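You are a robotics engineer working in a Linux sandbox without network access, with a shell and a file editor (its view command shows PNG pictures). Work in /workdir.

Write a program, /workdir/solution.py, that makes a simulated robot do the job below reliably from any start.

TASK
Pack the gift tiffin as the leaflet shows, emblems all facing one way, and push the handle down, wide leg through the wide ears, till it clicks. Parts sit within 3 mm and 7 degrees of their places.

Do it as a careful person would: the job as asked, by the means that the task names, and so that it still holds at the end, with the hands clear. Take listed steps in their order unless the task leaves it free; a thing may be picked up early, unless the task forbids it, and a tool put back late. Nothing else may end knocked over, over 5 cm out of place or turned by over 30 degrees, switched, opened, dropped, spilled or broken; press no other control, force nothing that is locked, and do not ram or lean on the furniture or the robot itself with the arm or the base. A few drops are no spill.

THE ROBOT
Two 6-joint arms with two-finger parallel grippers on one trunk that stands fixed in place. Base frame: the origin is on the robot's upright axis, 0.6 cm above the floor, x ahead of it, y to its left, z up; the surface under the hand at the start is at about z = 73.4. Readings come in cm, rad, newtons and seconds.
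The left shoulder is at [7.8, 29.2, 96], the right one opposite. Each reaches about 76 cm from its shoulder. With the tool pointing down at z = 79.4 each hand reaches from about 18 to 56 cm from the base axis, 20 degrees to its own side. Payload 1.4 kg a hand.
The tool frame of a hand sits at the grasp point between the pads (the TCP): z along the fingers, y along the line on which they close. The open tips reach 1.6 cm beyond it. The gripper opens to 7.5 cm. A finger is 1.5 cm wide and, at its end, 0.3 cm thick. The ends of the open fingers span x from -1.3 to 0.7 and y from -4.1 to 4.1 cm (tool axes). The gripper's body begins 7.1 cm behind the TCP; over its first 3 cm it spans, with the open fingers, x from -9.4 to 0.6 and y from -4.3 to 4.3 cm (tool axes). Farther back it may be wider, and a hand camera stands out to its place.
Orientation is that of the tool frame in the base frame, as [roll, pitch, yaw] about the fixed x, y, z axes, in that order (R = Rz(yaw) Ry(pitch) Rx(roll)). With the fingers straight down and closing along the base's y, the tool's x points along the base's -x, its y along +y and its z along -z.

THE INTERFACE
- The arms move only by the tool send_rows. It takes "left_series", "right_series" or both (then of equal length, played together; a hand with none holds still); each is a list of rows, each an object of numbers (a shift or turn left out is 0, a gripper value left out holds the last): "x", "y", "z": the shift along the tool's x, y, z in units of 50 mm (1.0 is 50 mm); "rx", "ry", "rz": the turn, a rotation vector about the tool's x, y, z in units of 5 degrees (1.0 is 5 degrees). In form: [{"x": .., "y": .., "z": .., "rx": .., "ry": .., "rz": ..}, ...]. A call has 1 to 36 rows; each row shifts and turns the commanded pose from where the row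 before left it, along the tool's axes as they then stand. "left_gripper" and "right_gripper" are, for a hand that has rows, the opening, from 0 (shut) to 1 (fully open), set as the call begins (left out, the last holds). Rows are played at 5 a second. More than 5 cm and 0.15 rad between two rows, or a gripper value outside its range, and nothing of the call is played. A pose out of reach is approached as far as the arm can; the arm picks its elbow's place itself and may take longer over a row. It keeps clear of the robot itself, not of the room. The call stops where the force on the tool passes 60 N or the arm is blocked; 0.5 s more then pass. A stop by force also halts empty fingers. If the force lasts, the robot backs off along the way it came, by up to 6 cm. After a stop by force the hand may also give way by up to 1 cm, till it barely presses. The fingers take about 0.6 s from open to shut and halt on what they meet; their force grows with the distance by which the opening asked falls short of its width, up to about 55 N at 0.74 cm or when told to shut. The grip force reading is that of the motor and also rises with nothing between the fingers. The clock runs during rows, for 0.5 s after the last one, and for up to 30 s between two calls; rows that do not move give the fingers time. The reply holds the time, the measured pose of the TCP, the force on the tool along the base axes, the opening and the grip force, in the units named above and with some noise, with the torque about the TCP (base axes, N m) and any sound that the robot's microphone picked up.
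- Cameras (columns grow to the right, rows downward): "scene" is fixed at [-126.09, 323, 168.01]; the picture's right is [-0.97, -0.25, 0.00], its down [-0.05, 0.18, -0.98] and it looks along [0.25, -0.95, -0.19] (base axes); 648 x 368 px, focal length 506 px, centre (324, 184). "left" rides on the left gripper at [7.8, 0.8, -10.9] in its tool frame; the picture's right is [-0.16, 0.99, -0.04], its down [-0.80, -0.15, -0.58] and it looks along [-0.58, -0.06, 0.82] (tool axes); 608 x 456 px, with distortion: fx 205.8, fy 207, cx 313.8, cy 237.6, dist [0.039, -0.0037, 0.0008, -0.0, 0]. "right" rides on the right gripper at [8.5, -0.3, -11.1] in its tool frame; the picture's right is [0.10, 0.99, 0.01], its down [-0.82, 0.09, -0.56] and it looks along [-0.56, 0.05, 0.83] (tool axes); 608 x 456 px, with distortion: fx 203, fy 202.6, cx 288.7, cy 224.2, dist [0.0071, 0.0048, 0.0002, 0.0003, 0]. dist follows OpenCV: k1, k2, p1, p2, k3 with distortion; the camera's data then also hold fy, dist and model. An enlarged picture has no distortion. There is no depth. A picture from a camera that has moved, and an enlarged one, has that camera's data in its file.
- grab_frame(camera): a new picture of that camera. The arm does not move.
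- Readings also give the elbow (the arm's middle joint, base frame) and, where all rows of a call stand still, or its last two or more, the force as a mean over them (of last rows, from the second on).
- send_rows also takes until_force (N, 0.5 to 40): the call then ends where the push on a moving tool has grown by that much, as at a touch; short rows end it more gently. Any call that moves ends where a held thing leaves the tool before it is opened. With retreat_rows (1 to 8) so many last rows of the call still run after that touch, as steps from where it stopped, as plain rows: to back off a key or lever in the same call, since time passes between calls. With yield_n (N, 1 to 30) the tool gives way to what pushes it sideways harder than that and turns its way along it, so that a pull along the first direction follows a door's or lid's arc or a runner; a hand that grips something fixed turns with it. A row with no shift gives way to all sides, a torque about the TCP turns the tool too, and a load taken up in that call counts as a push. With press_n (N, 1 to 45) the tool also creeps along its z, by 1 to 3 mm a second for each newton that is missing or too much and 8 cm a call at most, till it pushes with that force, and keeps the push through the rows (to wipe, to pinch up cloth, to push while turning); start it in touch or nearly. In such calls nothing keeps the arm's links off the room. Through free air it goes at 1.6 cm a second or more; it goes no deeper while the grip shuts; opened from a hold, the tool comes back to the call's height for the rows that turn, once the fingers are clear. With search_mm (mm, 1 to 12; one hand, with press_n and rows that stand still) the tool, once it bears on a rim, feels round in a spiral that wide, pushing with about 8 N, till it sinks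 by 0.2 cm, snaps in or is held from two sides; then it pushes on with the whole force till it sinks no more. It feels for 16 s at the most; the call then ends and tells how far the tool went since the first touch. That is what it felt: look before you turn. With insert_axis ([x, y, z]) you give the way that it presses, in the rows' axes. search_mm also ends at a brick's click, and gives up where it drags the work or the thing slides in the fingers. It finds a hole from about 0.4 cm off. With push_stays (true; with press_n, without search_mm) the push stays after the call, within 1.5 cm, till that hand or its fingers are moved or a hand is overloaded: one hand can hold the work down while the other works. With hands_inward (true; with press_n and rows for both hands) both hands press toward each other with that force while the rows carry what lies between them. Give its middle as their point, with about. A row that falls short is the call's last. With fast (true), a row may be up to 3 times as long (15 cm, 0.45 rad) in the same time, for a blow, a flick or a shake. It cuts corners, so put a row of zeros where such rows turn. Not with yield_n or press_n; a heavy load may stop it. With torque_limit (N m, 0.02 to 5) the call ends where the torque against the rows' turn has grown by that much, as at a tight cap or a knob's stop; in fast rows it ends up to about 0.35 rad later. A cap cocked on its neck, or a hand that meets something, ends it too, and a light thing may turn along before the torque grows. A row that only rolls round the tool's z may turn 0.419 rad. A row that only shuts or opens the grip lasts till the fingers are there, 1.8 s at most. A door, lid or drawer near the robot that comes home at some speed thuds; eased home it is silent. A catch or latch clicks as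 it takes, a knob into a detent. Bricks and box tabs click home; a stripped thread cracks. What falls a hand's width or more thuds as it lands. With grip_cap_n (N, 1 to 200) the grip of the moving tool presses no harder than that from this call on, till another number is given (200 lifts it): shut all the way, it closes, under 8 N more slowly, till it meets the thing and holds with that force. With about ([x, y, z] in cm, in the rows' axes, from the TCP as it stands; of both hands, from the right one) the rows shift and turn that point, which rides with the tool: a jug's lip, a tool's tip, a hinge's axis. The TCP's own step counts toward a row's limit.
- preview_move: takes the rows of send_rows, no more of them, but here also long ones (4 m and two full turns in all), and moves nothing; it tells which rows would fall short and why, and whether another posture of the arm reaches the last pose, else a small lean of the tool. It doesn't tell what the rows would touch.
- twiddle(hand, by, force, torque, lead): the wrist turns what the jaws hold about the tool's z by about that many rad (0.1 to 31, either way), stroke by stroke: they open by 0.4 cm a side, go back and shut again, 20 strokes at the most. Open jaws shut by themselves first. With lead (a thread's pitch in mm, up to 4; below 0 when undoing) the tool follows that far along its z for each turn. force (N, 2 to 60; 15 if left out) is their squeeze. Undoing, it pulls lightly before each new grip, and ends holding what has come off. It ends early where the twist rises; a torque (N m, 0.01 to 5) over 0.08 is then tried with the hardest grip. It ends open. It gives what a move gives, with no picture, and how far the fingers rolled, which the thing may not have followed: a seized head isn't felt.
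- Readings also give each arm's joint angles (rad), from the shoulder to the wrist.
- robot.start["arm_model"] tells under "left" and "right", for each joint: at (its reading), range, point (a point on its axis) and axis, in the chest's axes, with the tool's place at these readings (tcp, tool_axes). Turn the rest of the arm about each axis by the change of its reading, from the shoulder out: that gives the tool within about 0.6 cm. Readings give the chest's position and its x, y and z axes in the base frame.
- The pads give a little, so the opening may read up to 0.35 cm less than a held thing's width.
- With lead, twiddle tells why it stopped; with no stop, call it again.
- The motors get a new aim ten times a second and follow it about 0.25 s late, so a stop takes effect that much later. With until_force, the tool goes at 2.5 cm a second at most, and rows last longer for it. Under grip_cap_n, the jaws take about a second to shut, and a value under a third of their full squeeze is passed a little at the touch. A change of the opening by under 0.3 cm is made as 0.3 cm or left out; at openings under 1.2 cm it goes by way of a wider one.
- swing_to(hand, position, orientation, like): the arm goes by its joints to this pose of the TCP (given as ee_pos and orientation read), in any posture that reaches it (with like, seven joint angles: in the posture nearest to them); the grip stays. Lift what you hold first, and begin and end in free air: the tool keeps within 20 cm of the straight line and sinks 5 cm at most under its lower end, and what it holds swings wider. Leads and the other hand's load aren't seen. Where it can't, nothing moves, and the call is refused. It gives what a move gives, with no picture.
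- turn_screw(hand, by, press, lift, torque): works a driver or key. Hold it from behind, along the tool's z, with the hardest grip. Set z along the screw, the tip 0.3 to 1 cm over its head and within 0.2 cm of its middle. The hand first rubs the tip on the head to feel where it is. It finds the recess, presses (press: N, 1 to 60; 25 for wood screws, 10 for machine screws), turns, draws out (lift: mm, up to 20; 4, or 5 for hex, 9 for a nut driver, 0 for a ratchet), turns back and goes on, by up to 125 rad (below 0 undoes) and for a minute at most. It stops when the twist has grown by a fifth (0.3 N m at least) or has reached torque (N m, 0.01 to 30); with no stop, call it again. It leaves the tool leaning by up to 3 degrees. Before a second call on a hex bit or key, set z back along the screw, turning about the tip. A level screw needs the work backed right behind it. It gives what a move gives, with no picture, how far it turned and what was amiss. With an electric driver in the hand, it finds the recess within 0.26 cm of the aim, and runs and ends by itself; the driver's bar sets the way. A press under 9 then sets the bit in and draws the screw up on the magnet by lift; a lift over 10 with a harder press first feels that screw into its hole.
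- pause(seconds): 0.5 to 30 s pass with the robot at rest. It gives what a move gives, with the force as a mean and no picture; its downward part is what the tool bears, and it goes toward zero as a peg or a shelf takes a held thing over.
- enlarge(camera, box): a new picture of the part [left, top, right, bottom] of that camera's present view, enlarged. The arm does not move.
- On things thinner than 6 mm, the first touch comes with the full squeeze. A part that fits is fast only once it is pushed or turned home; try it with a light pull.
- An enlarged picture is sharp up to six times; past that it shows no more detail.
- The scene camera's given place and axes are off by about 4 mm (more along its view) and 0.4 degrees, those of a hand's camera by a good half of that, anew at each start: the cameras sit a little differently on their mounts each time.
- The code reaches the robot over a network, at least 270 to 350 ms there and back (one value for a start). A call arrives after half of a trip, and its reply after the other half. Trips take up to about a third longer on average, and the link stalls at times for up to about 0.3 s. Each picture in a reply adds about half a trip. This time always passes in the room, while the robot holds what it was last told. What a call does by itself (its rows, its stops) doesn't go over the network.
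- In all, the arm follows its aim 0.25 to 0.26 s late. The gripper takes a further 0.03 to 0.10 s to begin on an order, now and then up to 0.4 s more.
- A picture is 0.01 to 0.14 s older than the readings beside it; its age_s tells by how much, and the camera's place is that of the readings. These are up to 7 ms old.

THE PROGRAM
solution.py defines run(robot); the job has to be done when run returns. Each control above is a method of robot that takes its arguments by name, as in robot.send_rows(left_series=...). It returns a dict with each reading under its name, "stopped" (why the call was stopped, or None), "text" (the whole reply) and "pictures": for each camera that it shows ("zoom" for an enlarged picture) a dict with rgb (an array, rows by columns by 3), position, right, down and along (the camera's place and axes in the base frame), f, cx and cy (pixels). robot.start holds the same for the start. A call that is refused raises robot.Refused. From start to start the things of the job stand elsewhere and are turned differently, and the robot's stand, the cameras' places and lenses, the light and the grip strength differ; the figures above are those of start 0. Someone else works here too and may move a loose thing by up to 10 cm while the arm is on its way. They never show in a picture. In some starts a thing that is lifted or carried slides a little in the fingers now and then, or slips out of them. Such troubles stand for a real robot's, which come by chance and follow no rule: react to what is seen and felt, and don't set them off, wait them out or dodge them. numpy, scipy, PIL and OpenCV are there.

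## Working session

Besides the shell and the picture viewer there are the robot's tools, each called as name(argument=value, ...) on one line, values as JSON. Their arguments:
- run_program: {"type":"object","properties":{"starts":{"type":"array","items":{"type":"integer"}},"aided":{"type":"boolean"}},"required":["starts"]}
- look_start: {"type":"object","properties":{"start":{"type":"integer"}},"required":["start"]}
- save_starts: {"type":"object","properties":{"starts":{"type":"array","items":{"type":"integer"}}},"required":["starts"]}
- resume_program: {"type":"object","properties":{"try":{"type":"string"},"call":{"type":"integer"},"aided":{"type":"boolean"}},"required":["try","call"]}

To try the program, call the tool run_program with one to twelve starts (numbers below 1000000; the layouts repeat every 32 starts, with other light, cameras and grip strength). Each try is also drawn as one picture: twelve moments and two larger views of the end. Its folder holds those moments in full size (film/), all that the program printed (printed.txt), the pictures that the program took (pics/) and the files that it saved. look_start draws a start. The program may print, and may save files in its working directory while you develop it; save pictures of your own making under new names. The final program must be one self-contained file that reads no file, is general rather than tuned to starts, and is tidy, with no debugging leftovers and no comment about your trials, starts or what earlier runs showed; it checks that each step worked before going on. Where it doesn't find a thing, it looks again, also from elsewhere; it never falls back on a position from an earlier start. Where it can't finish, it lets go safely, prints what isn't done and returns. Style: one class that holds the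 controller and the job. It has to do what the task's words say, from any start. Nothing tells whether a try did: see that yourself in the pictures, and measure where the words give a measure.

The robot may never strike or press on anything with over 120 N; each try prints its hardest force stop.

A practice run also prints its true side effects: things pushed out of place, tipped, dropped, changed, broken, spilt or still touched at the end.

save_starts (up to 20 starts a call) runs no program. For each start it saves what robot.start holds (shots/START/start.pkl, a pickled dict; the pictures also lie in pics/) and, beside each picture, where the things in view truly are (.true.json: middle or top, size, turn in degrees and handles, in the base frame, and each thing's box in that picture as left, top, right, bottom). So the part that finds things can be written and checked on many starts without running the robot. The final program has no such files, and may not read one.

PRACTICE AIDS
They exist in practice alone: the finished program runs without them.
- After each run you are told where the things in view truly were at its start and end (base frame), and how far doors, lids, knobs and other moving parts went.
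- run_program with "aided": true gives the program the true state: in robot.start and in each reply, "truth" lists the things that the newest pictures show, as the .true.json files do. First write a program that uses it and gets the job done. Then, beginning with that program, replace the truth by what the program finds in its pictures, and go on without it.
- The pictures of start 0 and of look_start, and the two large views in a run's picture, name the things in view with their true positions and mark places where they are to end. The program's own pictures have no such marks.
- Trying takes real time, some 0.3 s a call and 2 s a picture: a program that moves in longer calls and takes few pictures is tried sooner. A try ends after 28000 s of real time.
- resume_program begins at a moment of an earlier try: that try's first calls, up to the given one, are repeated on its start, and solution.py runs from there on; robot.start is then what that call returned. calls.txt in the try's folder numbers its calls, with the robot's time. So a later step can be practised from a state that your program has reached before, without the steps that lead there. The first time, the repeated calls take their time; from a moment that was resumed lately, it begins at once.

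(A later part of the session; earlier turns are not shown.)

```bash
cd /workdir && wc -l src/*.py && cat build.sh && cat src/g_job.py | sed -n 1,520p
```

```text
  110 src/a_geometry.py
   74 src/b_arms.py
   38 src/c_shapes.py
   81 src/d_parts.py
  227 src/e_vision.py
   75 src/f_room.py
 1011 src/g_job.py
 1616 total
#!/bin/sh
# build.sh [dev [state.pkl]]
cd /workdir
cat src/*.py > solution.py
[ "$1" = dev ] && cat dev/harness.py >> solution.py
[ -n "$2" ] && python3 - "$2" <<'P' >> solution.py
import sys,zlib,base64
print("RESUME = %d, %r"%(int(sys.argv[1][-8:-4]),base64.b64encode(zlib.compress(open(sys.argv[1],'rb').read()))))
P
python3 -c "import ast;ast.parse(open('solution.py').read())"; wc solution.py
# ---------------------------------------------------------------- The job

# What may be wrong at first: log of the parts' size, the table's height, and for each arm its
# joint zeros, the joints' sag for each cm of overhang, its base and its camera's seat.
ARM_DOUBT = [0.015, 0.02, 0.015, 0.05, 0.05, 0.05, 1e-6, 3e-4, 2e-4, 1e-4, 1e-4, 1e-4,
             1.0, 1.0, 1.0, 0.05, 0.05, 0.05, 0.005, 0.005, 0.005]
MODEL_DOUBT = np.array([0.03, 1.2] + 2 * ARM_DOUBT)
LEAST_WIDTH = {"tin": 0.12, "tub": 4.6, "lid": 1.4, "handle": 1.3}
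CAMERA_WANDER = np.array([0.05, 0.05, 0.07, 0.002, 0.002, 0.002])


class TiffinPacker:
    """Drives both arms through the job. A step that goes wrong raises RuntimeError."""

    def __init__(self, robot):
        self.robot, self.reading = robot, robot.start
        self.model = np.zeros(len(MODEL_DOUBT))
        self.spots, self.sightings, self.misfit = [], [], 0.0
        self.things = [Record(name=name, shape=shape, tint=np.array(tint), tints=[], level=level, pose=None,
                              spot=None, lost=True, lead=0.0, packed=False,
                              rest=STAND_FLOOR if shape is HANDLE else 0.0)
                       for name, shape, tint, level in STEPS]
        self.surveyed = False
        self.stand = None
        self.footing = []
        self.site = None
        self.clicked = False
        self.arms = []
        for index, name in enumerate(SHOULDERS):
            tool = self.read_tool(name)
            joints = solve_joints(name, tool)[0]
            lens = robot.start["pictures"][name]
            camera = inv(tool) @ camera_of(lens)
            self.arms.append(Record(
                name=name, wanted=joints, command=joints, lead=np.zeros(6), lens=make_view(lens),
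                given_camera=camera, camera=camera, table_colour=None, opening=FULL_OPENING,
                load=None, hold=None, plan=None, tries=0, way_out=None, parked=False, columns=2 + 21 * index + np.arange(21)))
        self.busy = self.arms[0]

    # ------------------------------------------------------------ Calibration

    @property
    def scale(self):
        return np.exp(self.model[0])

    @property
    def table(self):
        return 74.0 + self.model[1]

    @property
    def packed(self):
        return [thing for thing in self.things if thing.packed]

    @property
    def base(self):
        """The top tin of the stack."""
        return next((thing for thing in self.packed[::-1] if thing.shape.kind == "tin"), None)

    def read_tool(self, name):
        rotation = Rotation.from_euler("xyz", self.reading[name + "_orientation"]).as_rotvec()
        return from_vector([*self.reading[name + "_ee_pos"], *rotation])

    def true_frames(self, arm, joints):
        zeros, sag, base, _ = np.split(self.model[arm.columns], [6, 12, 15])
        joints = joints + zeros + sag * overhangs(arm.name, joints)
        return shift(*base) @ np.array(joint_frames(arm.name, joints))

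    def joints_for(self, arm, tool):
        """The joint readings at which the tool truly has this pose, and their slack."""
        zeros, sag, base, _ = np.split(self.model[arm.columns], [6, 12, 15])
        tool = shift(*-base) @ tool
        offsets = zeros + sag * overhangs(arm.name, solve_joints(arm.name, tool, zeros)[0])
        return solve_joints(arm.name, tool, offsets)

    def tool(self, arm):
        return self.true_frames(arm, solve_joints(arm.name, self.read_tool(arm.name))[0])[-1]

    def aim(self, arm):
        return self.true_frames(arm, arm.wanted)[-1]

    def camera_seat(self, arm):
        return from_vector(self.model[arm.columns[15:]]) @ arm.camera

    def linearised(self, sighting):
        """Where a sighting puts its part, the slopes by the model, and the arm's and fit's noise."""
        frames = self.true_frames(sighting.arm, sighting.joints)
        camera = frames[-1] @ self.camera_seat(sighting.arm)
        pose = camera @ stretched(sighting.pose, self.scale)
        swings = motion_slopes(frames, pose[:3, 3])
        joints = np.transpose([swings[k][:, 3 + axis] for k, (_, axis) in enumerate(LINKS)])
        sag = joints * overhangs(sighting.arm.name, sighting.joints)
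        ray = np.r_[(pose - camera)[:3, 3], 0, 0, 0]
        wander = motion_slopes([camera], pose[:3, 3])[0] * CAMERA_WANDER
        axes = np.kron(np.eye(2), pose[:3, :3])
        noise = axes @ sighting.covariance @ axes.T + np.outer(ray, ray) * 0.003**2
        return pose, np.c_[ray, joints, sag, np.eye(6, 3), swings[-1]], wander @ wander.T, noise

    def adjust(self):
        """One least-squares step on the model and the spots where parts stood; gives the misfit."""
        count = len(self.model)
        terms = [(np.arange(count), np.eye(count), self.model, np.diag(MODEL_DOUBT**2))]
        for index, spot in enumerate(self.spots):
            spot.columns = count + 6 * index + np.arange(6)
            if spot.rest is not None:
                height = spot.rest * self.scale
                miss = [spot.pose[2, 3] - self.table - height, -spot.pose[1, 2], spot.pose[0, 2]]
                slopes = np.c_[[-height, 0, 0], [-1, 0, 0], np.eye(3)]
                terms.append(([0, 1, *spot.columns[2:5]], slopes, miss, np.diag(spot.play)**2))
        for sighting in self.sightings:
            spot = self.spots[sighting.spot]
            pose, slopes, wander, noise = self.linearised(sighting)
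            miss = difference(pose, spot.pose)
            spot.latest = displaced(spot.pose, wander @ np.linalg.solve(wander + noise, miss))
            terms.append(([0, *sighting.arm.columns, *spot.columns], np.c_[slopes, -np.eye(6)],
                          miss, wander + noise))
        step, misfit = least_squares(terms, count + 6 * len(self.spots))
        self.model = self.model + step[:count]
        for spot in self.spots:
            spot.pose = displaced(spot.pose, step[spot.columns])
        return misfit

    def record(self, view, thing, fit):
        """Adds a sighting at the part's last spot or else at a new one; False if neither fits."""
        loose = thing.shape.kind == "handle"
        fresh = Record(pose=view.camera @ stretched(fit.pose, self.scale), rest=thing.rest,
                       play=[0.15, 0.04, 0.04] if loose else [0.04, 0.003, 0.003])
        covariance = inv(fit.information + np.eye(6)) + np.diag([0.0] * 3 + [0.004**2] * 3)
        for spot in [len(self.spots)] if thing.spot is None else [thing.spot, len(self.spots)]:
            before = copy.deepcopy((self.model, self.spots))
            if spot == len(self.spots):
                self.spots.append(fresh)
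            self.sightings.append(Record(arm=view.arm, joints=view.joints, spot=spot, pose=fit.pose,
                                         covariance=covariance))
            misfit = [self.adjust() for _ in range(3)][-1]
            if misfit < self.misfit + 40:
                self.misfit, thing.spot, thing.lost = misfit, spot, False
                thing.tints += fit.tints
                for other in self.things:
                    if other.spot is not None:
                        other.pose = self.spots[other.spot].latest
                for other in self.packed:
                    if other is not self.base:
                        rise = (other.rest - self.base.rest) * self.scale
                        other.spot, other.pose = None, shift(z=rise) @ self.base.pose
                if thing.rest in (0, STAND_FLOOR):
                    self.footing.append(spot)
                if thing.rest == STAND_FLOOR:
                    self.stand = spot
                view.camera = self.true_frames(view.arm, view.joints)[-1] @ self.camera_seat(view.arm)
                return True
            self.model, self.spots = before
            self.sightings.pop()
        return False

    # ------------------------------------------------------------ Seeing

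    def solids_of(self, thing, pose):
        return [apply(pose, corners * self.scale) for corners in thing.shape.solids]

    def picture(self, arm, solids=None, margin=1.0):
        """A new view from a hand: all that it sees, or enlarged round the given solids."""
        size = np.array(arm.lens.clear.shape[::-1])
        low, high = 0 * size, size
        if solids is not None:
            points = apply(inv(self.tool(arm) @ self.camera_seat(arm)), np.vstack(solids))
            low = project(arm.lens, points - [margin, margin, 0]).min(axis=0).clip(0, size - 80)
            high = project(arm.lens, points + [margin, margin, 0]).max(axis=0).clip(low + 80, size)
        reply = self.robot.enlarge(camera=arm.name, box=[int(edge) for edge in (*low, *high)])
        view = make_view(reply["pictures"]["zoom"])
        tool = camera_of(reply["pictures"]["zoom"]) @ inv(arm.given_camera)
        view.arm, view.joints = arm, solve_joints(arm.name, tool)[0]
        view.camera = self.true_frames(arm, view.joints)[-1] @ self.camera_seat(arm)
        return view

    def seat_camera(self, arm):
        """Finds the camera's true place on its hand by the fingertips, and the table's colour."""
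        view = self.picture(arm, [apply(self.tool(arm), tip) for tip in FINGERTIPS.solids])
        fit = fit_shape(view, FINGERTIPS, [inv(arm.given_camera)], 1.0, 0.001, -1.1)
        error = (arm.given_camera @ fit.pose)[:3, 3]
        if fit.support > 0.6 and norm(error) < 1.3:
            arm.camera = shift(*-error) @ arm.given_camera
        lens = self.uncovered(Record(**vars(arm.lens), arm=arm))
        pixels = project(lens, apply(inv(view.camera), block(range(35, 58), range(-15, 30), [self.table])))
        arm.table_colour = np.median(pixels_at(lens.rgb, pixels[pixels_at(lens.clear, pixels) > 0]), axis=0)

    def near_wall(self, view):
        """The pixels in which the top tin's wall stands before what is in the tin."""
        pose, height = inv(view.camera) @ self.base.pose, self.base.shape.height
        mouth = apply(pose, lathe([(4.42, height), (4.42, height + 1)]) * self.scale)
        return area_of(view, self.solids_of(self.base, pose)[:1], 0.1) & (1 - area_of(view, [mouth], -0.1))

    def uncovered(self, view, thing=None, pose=None):
        """The view without what the fingers cover, and what covers a part at the given pose."""
        to_camera = inv(self.camera_seat(view.arm))
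        covered = area_of(view, [apply(to_camera, piece) for piece in gripper_solids(self.width(view.arm))], 0.2)
        stacked = thing and self.is_over_stack(pose)
        if stacked and thing.shape is TUB:
            covered |= self.near_wall(view)
        for other in self.things if thing else []:
            if other is thing or other.lost or other.packed and stacked:
                continue
            mine, theirs = inv(view.camera) @ pose, inv(view.camera) @ other.pose
            nearer = norm(apply(theirs, other.shape.middle)) < norm(apply(mine, thing.shape.middle))
            if nearer or other is view.arm.load:
                area = area_of(view, self.solids_of(other, theirs), 0.15)
                inside = other.shape is TUB and self.is_over_stack(other.pose)
                covered |= area & (1 - self.near_wall(view)) if inside else area
        return Record(**{**vars(view), "clear": view.clear & (1 - covered)})

    def sunk_depth(self, thing, pose):
        """How much of a part's foot is hidden in the stack or in the handle's stand."""
        if thing.rest == STAND_FLOOR:
            return STAND_TOP - STAND_FLOOR + 0.2
        if thing.shape is TUB or thing.rest == 0 or not self.is_over_stack(pose):
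            return -1.0
        if thing.packed:
            return 0.8
        return self.base.shape.height - (pose - self.base.pose)[2, 3] / self.scale + (-0.3 if thing.shape is LID else 0.3)

    def may_be(self, thing, tints):
        """Whether tints are those of a part; before the parts are told apart, of any of its shape."""
        alike = [other for other in self.things if other.shape is thing.shape]
        if not tints:
            return False
        if not self.surveyed:
            return max(likeness(tints[0], other.tint) for other in alike) > 0.15
        nearest = min(alike, key=lambda other: norm(other.tint - tints[0]))
        return (nearest.tint == thing.tint).all() and likeness(tints[0], thing.tint) > 0.15

    def match(self, view, thing, guesses, reach, lean, rough=False):
        """Fits a part near the guessed poses; None unless its outline and its paint are there."""
        view = self.uncovered(view, thing, guesses[0])
        poses = stretched(inv(view.camera) @ guesses, 1 / self.scale)
        if apply(poses[0], thing.shape.middle)[0, 2] < 6:
            return None
        known = thing.shape.turns is None or thing.packed or self.is_over_stack(guesses[0]) and not thing.lost
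        fit = fit_shape(view, thing.shape, poses, reach, lean, self.sunk_depth(thing, guesses[0]),
                        () if rough else (0,) if known else (0, np.pi))
        if fit.shown < 0.35 or fit.support < (0.5 if rough else 0.7 if thing.lost else 0.6):
            return None
        paint = paint_of(view, thing.shape, fit.pose)
        tints = [] if paint is None else [tint_of(paint, view.arm.table_colour)]
        if thing.lost and (fit.shown < 0.6 or not self.may_be(thing, tints)):
            return None
        if not known and not rough:
            agrees = fit.pose[:3, 0] @ poses[0][:3, 0]
            earlier = 0.0 if thing.lost or abs(agrees) < 0.9 else np.sign(agrees) * min(thing.lead, 20)
            lead = fit.merit - fit.rival.merit + earlier
            thing.lead, fit = abs(lead), fit if lead >= 0 else fit.rival
        return Record(**vars(fit), tints=tints)

    def measure(self, view, thing, guess=None, reach=1.5):
        """Measures a standing part in a view; False if it is not there."""
        unsure = sum(sighting.arm is view.arm for sighting in self.sightings) < 3
        lean = 0.06 if unsure or thing.rest in (None, STAND_FLOOR) else 0.015
        guess = thing.pose if guess is None else guess
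        fit = self.match(view, thing, [guess], 4.5 if unsure and not thing.lost else reach, lean)
        return fit is not None and self.record(view, thing, fit)

    def measure_load(self, view):
        """Measures how the load sits in the fingers.

        It may be where it was, shifted, or swung about the line between the fingers; a greater
        change counts only if it fits the picture clearly better.
< truncated lines 284-285 >
...  arm, thing, camera = view.arm, view.arm.load, self.camera_seat(view.arm)
        tool = view.camera @ inv(camera)
        plain = self.uncovered(view, thing, tool @ arm.hold)
        sunk = self.sunk_depth(thing, tool @ arm.hold)
        pose = stretched(inv(camera) @ arm.hold, 1 / self.scale)
        fits = [snap_outline(plain, thing.shape, pose, sunk, [0.01] * 3, SPREADS[-1:])]
        fits[0].pose = pose
        if fits[0].shown > 0.55 and sunk < 1:
            fits.append(snap_outline(plain, thing.shape, pose, sunk, [0.01] * 3))
            for swings in ([0], [0, 7, -7, 14, -14, 22, -22, 30, -30, 40, -40]):
                holds = shift(z=1) @ turn(Y, np.radians(swings)) @ shift(z=-1) @ arm.hold
                fits += filter(None, [self.match(view, thing, tool @ holds, 1.5, 0.08)])
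                if max(fit.support for fit in fits) > 0.8:
                    break
        caution = 0.035 if thing.shape is TUB else 0.01
        fit = fits[np.argmax([fit.support - caution * index for index, fit in enumerate(fits)])]
        if fit.support < 0.55 and fit.shown > 0.15:
            raise RuntimeError(f"the {thing.name} is not as it was in the fingers")
        arm.hold = camera @ stretched(fit.pose, self.scale)
        thing.pose = tool @ arm.hold

    def measure_tub(self, view, tub):
        """Measures a tub in the top tin, where the ray to its lid meets the height it must have."""
        seat, height = self.seat_of(tub), TUB.ring[1] * self.scale
        fit = self.match(view, tub, [seat], 2.0, 0.03)
        if fit is None:
            return False
        top = apply(view.camera @ stretched(fit.pose, self.scale), [0, 0, height])[0]
        ray, excess = top - view.camera[:3, 3], top[2] - seat[2, 3] - height
        tub.pose = shift(*top - ray * excess / ray[2]) @ shift(z=-height)
        return abs(excess) < 1.2

    def look(self, arm, *things, reach=1.5):
        """Measures the load and the given parts in one picture; a missing part counts as lost."""
        shown = [*things, arm.load] if arm.load else things
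        view = self.picture(arm, [solid for thing in shown for solid in self.solids_of(thing, thing.pose)], reach)
        if arm.load:
            self.measure_load(view)
        for thing in things:
            if not self.measure(view, thing, reach=reach):
                thing.lost = True
                raise RuntimeError(f"the {thing.name} is not where it was")
        return view

    def candidates(self, view, thing):
        """Places on the table at which a view shows the part's round edge, or the handle's wood."""
        radius, height = thing.shape.ring
        xs, ys = np.mgrid[8:84:0.2, -58:92:0.2]
        seen = apply(inv(view.camera), np.dstack([xs, ys, 0 * xs + self.table + (thing.rest + height) * self.scale]))
        pixels = np.float32(project(view, seen))
        clear = pixels_at(self.uncovered(view).clear, pixels) * (norm(seen, axis=2) < 68)
        if radius:
            image = cv2.remap(view.image, pixels, None, cv2.INTER_LINEAR)
            scores = ring_scores(image, clear, radius * self.scale / 0.2)
        else:
            wood = likeness(tint_of(cv2.blur(view.rgb, (3, 3)), view.arm.table_colour), thing.tint)
            wood = pixels_at(wood, pixels) * clear
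            scores = cv2.GaussianBlur(wood, (0, 0), 4) - cv2.GaussianBlur(wood, (0, 0), 12)
            scores = 3 * cv2.GaussianBlur(scores.clip(0)**2, (0, 0), 9)**0.5
        for other in self.things:
            if not other.lost and other.rest == thing.rest:
                scores[np.hypot(xs - other.pose[0, 3], ys - other.pose[1, 3]) < 5] = 0
        for _ in range(6):
            best = np.unravel_index(scores.argmax(), scores.shape)
            if scores[best] > 0.3:
                yield shift(xs[best], ys[best], self.table + thing.rest * self.scale)
            scores[np.hypot(xs - xs[best], ys - ys[best]) < 4] = 0

    def spot_in(self, view, thing):
        """Tries the likely places of a lost part in a wide view, then enlarged; True if found."""
        view.camera = self.true_frames(view.arm, view.joints)[-1] @ self.camera_seat(view.arm)
        if not thing.packed:
            thing.rest = STAND_FLOOR if thing.shape is HANDLE else 0.0
        yaws = np.arange(0, 180, 15 if thing.shape is HANDLE else 180) * DEG
        fits = [self.match(view, thing, place @ turn(Z, yaws), 3.0, 0.04, rough=True)
                for place in self.candidates(view, thing)]
        for fit in sorted(filter(None, fits), key=lambda fit: -fit.support)[:3]:
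            guess = view.camera @ stretched(fit.pose, self.scale)
            taken = any(norm((other.pose - guess)[:2, 3]) < 4.5 for other in self.things
                        if not other.lost and other.rest == thing.rest)
            if not taken and self.measure(self.picture(view.arm, self.solids_of(thing, guess), 1.5), thing, guess):
                return True
        return False

    def search(self, arm):
        """Looks for all lost parts from where the hand is; tubs first, as they fix the table's height."""
        view, missed = self.picture(arm), []
        for thing in sorted(self.things, key=lambda thing: thing.shape is not TUB):
            ready = thing.shape is TUB or any(sighting.arm is arm for sighting in self.sightings)
            vain = not self.surveyed and any(shape is thing.shape for shape in missed)
            if thing.lost and ready and not vain and not self.spot_in(view, thing):
                missed.append(thing.shape)

    def tell_apart(self):
        """Gives the parts of each shape the names that suit their paints best, and notes the paints."""
        for shape in (TUB, FLAT_TIN):
            alike = [thing for thing in self.things if thing.shape is shape]
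            order = min(itertools.permutations(map(copy.copy, alike)), key=lambda order: norm(
                [np.median(seen.tints, axis=0) - thing.tint for seen, thing in zip(order, alike)]))
            for seen, thing in zip(order, alike):
                thing.pose, thing.spot, thing.lead, thing.tints = seen.pose, seen.spot, seen.lead, seen.tints
        self.things[1].tints = self.things[2].tints = self.things[1].tints + self.things[2].tints
        for thing in self.things:
            thing.tint = np.median(thing.tints, axis=0)
        self.surveyed = True

    def review(self, arm, count):
        """Measures again a few known parts in plain view, far apart, to calibrate the arm."""
        lens = self.uncovered(Record(**vars(arm.lens), arm=arm))
        to_camera = inv(self.tool(arm) @ self.camera_seat(arm))
        plain = [thing for thing in self.things if not thing.lost and thing.shape is not HANDLE
                 and pixels_at(lens.clear, project(lens, self.solids_of(thing, to_camera @ thing.pose)[0])).all()
                 and norm((to_camera @ thing.pose)[:3, 3]) < 60]
        plain.sort(key=lambda thing: (to_camera @ thing.pose)[0, 3])
        chosen = [plain[k] for k in set(np.linspace(0, len(plain) - 1, count).astype(int)) if plain]
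        for thing in sorted(chosen, key=lambda thing: thing.shape is TUB):
            self.measure(self.picture(arm, self.solids_of(thing, thing.pose), 4), thing, reach=2.5)

    def inspect(self, thing):
        """Looks for a part on the stack, from above; if it is not there, it counts as lost."""
        top = apply(self.seat_of(thing), [0, 0, thing.shape.height * self.scale])[0]
        top[2] = max(top[2], self.base.pose[2, 3] + self.base.shape.height * self.scale)
        plan = self.plan_view(top, (10 if thing.shape is TUB else 35) * DEG)
        self.travel(plan.arm, plan.tool, opening=FULL_OPENING)
        if thing.shape is TUB:
            view = self.look(plan.arm, self.base)
            thing.lost = not self.measure_tub(view, thing)
        else:
            view = self.picture(plan.arm, self.solids_of(thing, self.seat_of(thing)), 3)
            thing.rest = None
            thing.lost = not self.measure(view, thing, self.seat_of(thing), 3)

    def survey(self):
        """Finds every lost part, from one lookout after another; the first round calibrates too."""
        for index, (hand, *angles) in enumerate(LOOKOUTS):
            arm, calibrating = self.arms[hand == "right"], not self.surveyed and index < 6
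            if calibrating or any(thing.lost for thing in self.things):
                self.travel(arm, self.perch(arm, *np.radians(angles)), opening=None if arm.load else FULL_OPENING)
            if calibrating:
                self.review(arm, 3)
            if any(thing.lost for thing in self.things):
                self.search(arm)
        missing = [thing.name for thing in self.things if thing.lost]
        if missing:
            raise RuntimeError("not found: " + ", ".join(missing))
        if not self.surveyed:
            self.tell_apart()

    # ------------------------------------------------------------ Moving

    def send(self, arm, joints, rest=2, opening=None, **options):
        """Plays joint angles as rows, then stands still for a few rows."""
        joints = np.vstack([arm.command, *joints])
        rows = rows_along(joint_frames(arm.name, joints)[-1]) if len(joints) > 1 else []
        rows += [{"x": 0.0}] * rest
        arm.command, arm.parked = joints[-1], False
        if opening is not None:
            arm.opening = opening
            options[arm.name + "_gripper"] = float(np.clip(opening / FULL_OPENING, 0, 1))
        for first in range(0, len(rows), 36):
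            self.reading = self.robot.send_rows(**{arm.name + "_series": rows[first:first + 36]}, **options)
            if arm.load:
                arm.load.pose = self.tool(arm) @ arm.hold
            self.clicked |= bool(re.search("heard:.*(snap|click)", self.reading["text"]))
            if self.reading["stopped"] or "out of reach" in self.reading["text"]:
                arm.wanted = arm.command = solve_joints(arm.name, self.read_tool(arm.name))[0]
                arm.lead = np.zeros(6)
                raise RuntimeError(f"the {arm.name} hand stopped: {self.reading['stopped'] or 'out of reach'}")

    def follow(self, arm, poses, **options):
        joints, slack = self.joints_for(arm, poses)
        if slack.min() < -0.03:
            raise RuntimeError(f"a pose is out of the {arm.name} hand's reach")
        arm.wanted = joints[-1]
        self.send(arm, (joints + arm.lead).clip(JOINT_LOW + 0.005, JOINT_HIGH - 0.005), **options)

    def miss(self, arm, goal):
        """How far the load, or else the fingertips, are from where the goal would put them."""
        point = arm.hold if arm.load else shift(z=TIP)
        return difference(goal @ point, self.tool(arm) @ point)

    def step(self, arm, goal, gain=(0.6, 0.6, 0.6, 0, 0, 0), **options):
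        """A short straight move that also makes up a share of what the last one missed by."""
        point = arm.hold if arm.load else shift(z=TIP)
        beyond = displaced(goal @ point, self.miss(arm, self.aim(arm)) * gain) @ inv(point)
        lead = arm.lead + self.joints_for(arm, beyond)[0] - self.joints_for(arm, goal)[0]
        arm.lead = lead / max(1, (abs(lead) / [0.04, 0.06, 0.06, 0.12, 0.1, 0.1]).max())
        self.follow(arm, straight(arm.name, self.aim(arm), goal, pace=0.35), **options)

    def settle(self, arm, goal, within, tries=6, twist=0.03):
        """Steps to a goal until the soft joints have brought the hand there, within cm and twist."""
        for attempt in range(tries):
            miss = self.miss(arm, goal)
            crooked = norm(miss[3:]) > twist and attempt < tries - 3
            if attempt and norm(miss[:3] * [1, 1, 0.5]) < within and not crooked:
                return
            self.step(arm, goal, [0.75] * 3 + [0.9 * crooked] * 3, rest=3)

    def lower(self, arm, goal, heights):
        for height in heights:
            self.step(arm, shift(z=height) @ goal)

    def creep(self, arm, offset):
        """Shifts the hand in steps so small that it does not overshoot."""
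        start = self.aim(arm)
        for share in np.linspace(0, 1, int(norm(offset) / 0.1) + 2)[1:]:
            self.step(arm, shift(*share * offset) @ start, [0.3] * 3 + [0] * 3)
        for _ in range(8):
            if self.miss(arm, self.aim(arm))[:3] @ unit(offset) > 0.04:
                self.step(arm, self.aim(arm))

    def room(self, without=(), posts=(), floor=0.0):
        """What a hand has to keep clear of, apart from the given parts."""
        posts = [*posts, *[(*base[:2], 6.5, 102.0) for base in SHOULDERS.values()]]
        for thing in self.things:
            if thing.pose is not None and not any(thing is other for other in without):
                posts += self.posts_of(thing.shape, thing.pose)
        if self.stand is not None:
            blocks = apply(levelled(self.spots[self.stand].pose), block([-5, 0, 5], [0], [0]))
            posts += [(x, y, 4.8, self.table + STAND_TOP * self.scale) for x, y, _ in blocks]
        near = [[6, -60], [6, 60], [30, -50], [30, 45]]
        fence = ConvexHull(near + [self.spots[spot].pose[:2, 3] for spot in self.footing]).equations
        return Record(posts=posts, fence=fence, table=self.table, floor=self.table + floor)

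    def posts_of(self, shape, pose):
        tops = [(apply(pose, np.array([x, 0, top]) * self.scale)[0], radius) for x, radius, top in shape.posts]
        return [(x, y, radius * self.scale, z) for (x, y, z), radius in tops]

    def route(self, arm, goal):
        """The shortest clear way to a goal by two corners, one near either end."""
        room = self.room([arm.load], floor=3.5)
        balls = hand_balls(FULL_OPENING if arm.load is None else self.width(arm), arm.camera)
        if arm.load:
            points = apply(arm.hold, arm.load.shape.points[::11] * self.scale)
            balls = np.r_[balls, np.c_[points, np.zeros(len(points))]]
        ends = np.array([self.aim(arm), goal])
        gaps, slack = clearance(room, balls, ends), min(self.joints_for(arm, ends)[1].min(), 0.05)

        def is_clear(start, end, margin):
            poses = straight(arm.name, start, end)
            away = norm(poses[:, None, :3, 3] - ends[:, :3, 3], axis=2)
            wanted = (gaps - 0.3 + 0.15 * away).min(axis=1).clip(None, margin)
            return (self.joints_for(arm, poses)[1].min() > slack - 0.01
                    and (clearance(room, balls, poses) > wanted).all())

        def corners(end, sidesteps, margin):
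            steps = np.transpose(grid([8, 0, -5, -12, -24], sidesteps, [0, 2, 4, 8, 13, 19, 25]))
            steps = apply(turn(Z, bearing(SHOULDERS[arm.name], end[:3, 3])), steps)
            return [corner for corner in shift(*steps.T) @ end if is_clear(end, corner, margin)]

        def length(way):
            sides = norm(np.diff(np.array(way)[:, :3, 3], axis=0), axis=1)
            return sides.sum() + 2 * (sides > 0.1).sum()

        for sidesteps, margin in (([0], 2.0), ([0, 7, -7, 16, -16], 2.0), ([0, 4, -4, 11, -11], 1.0)):
```

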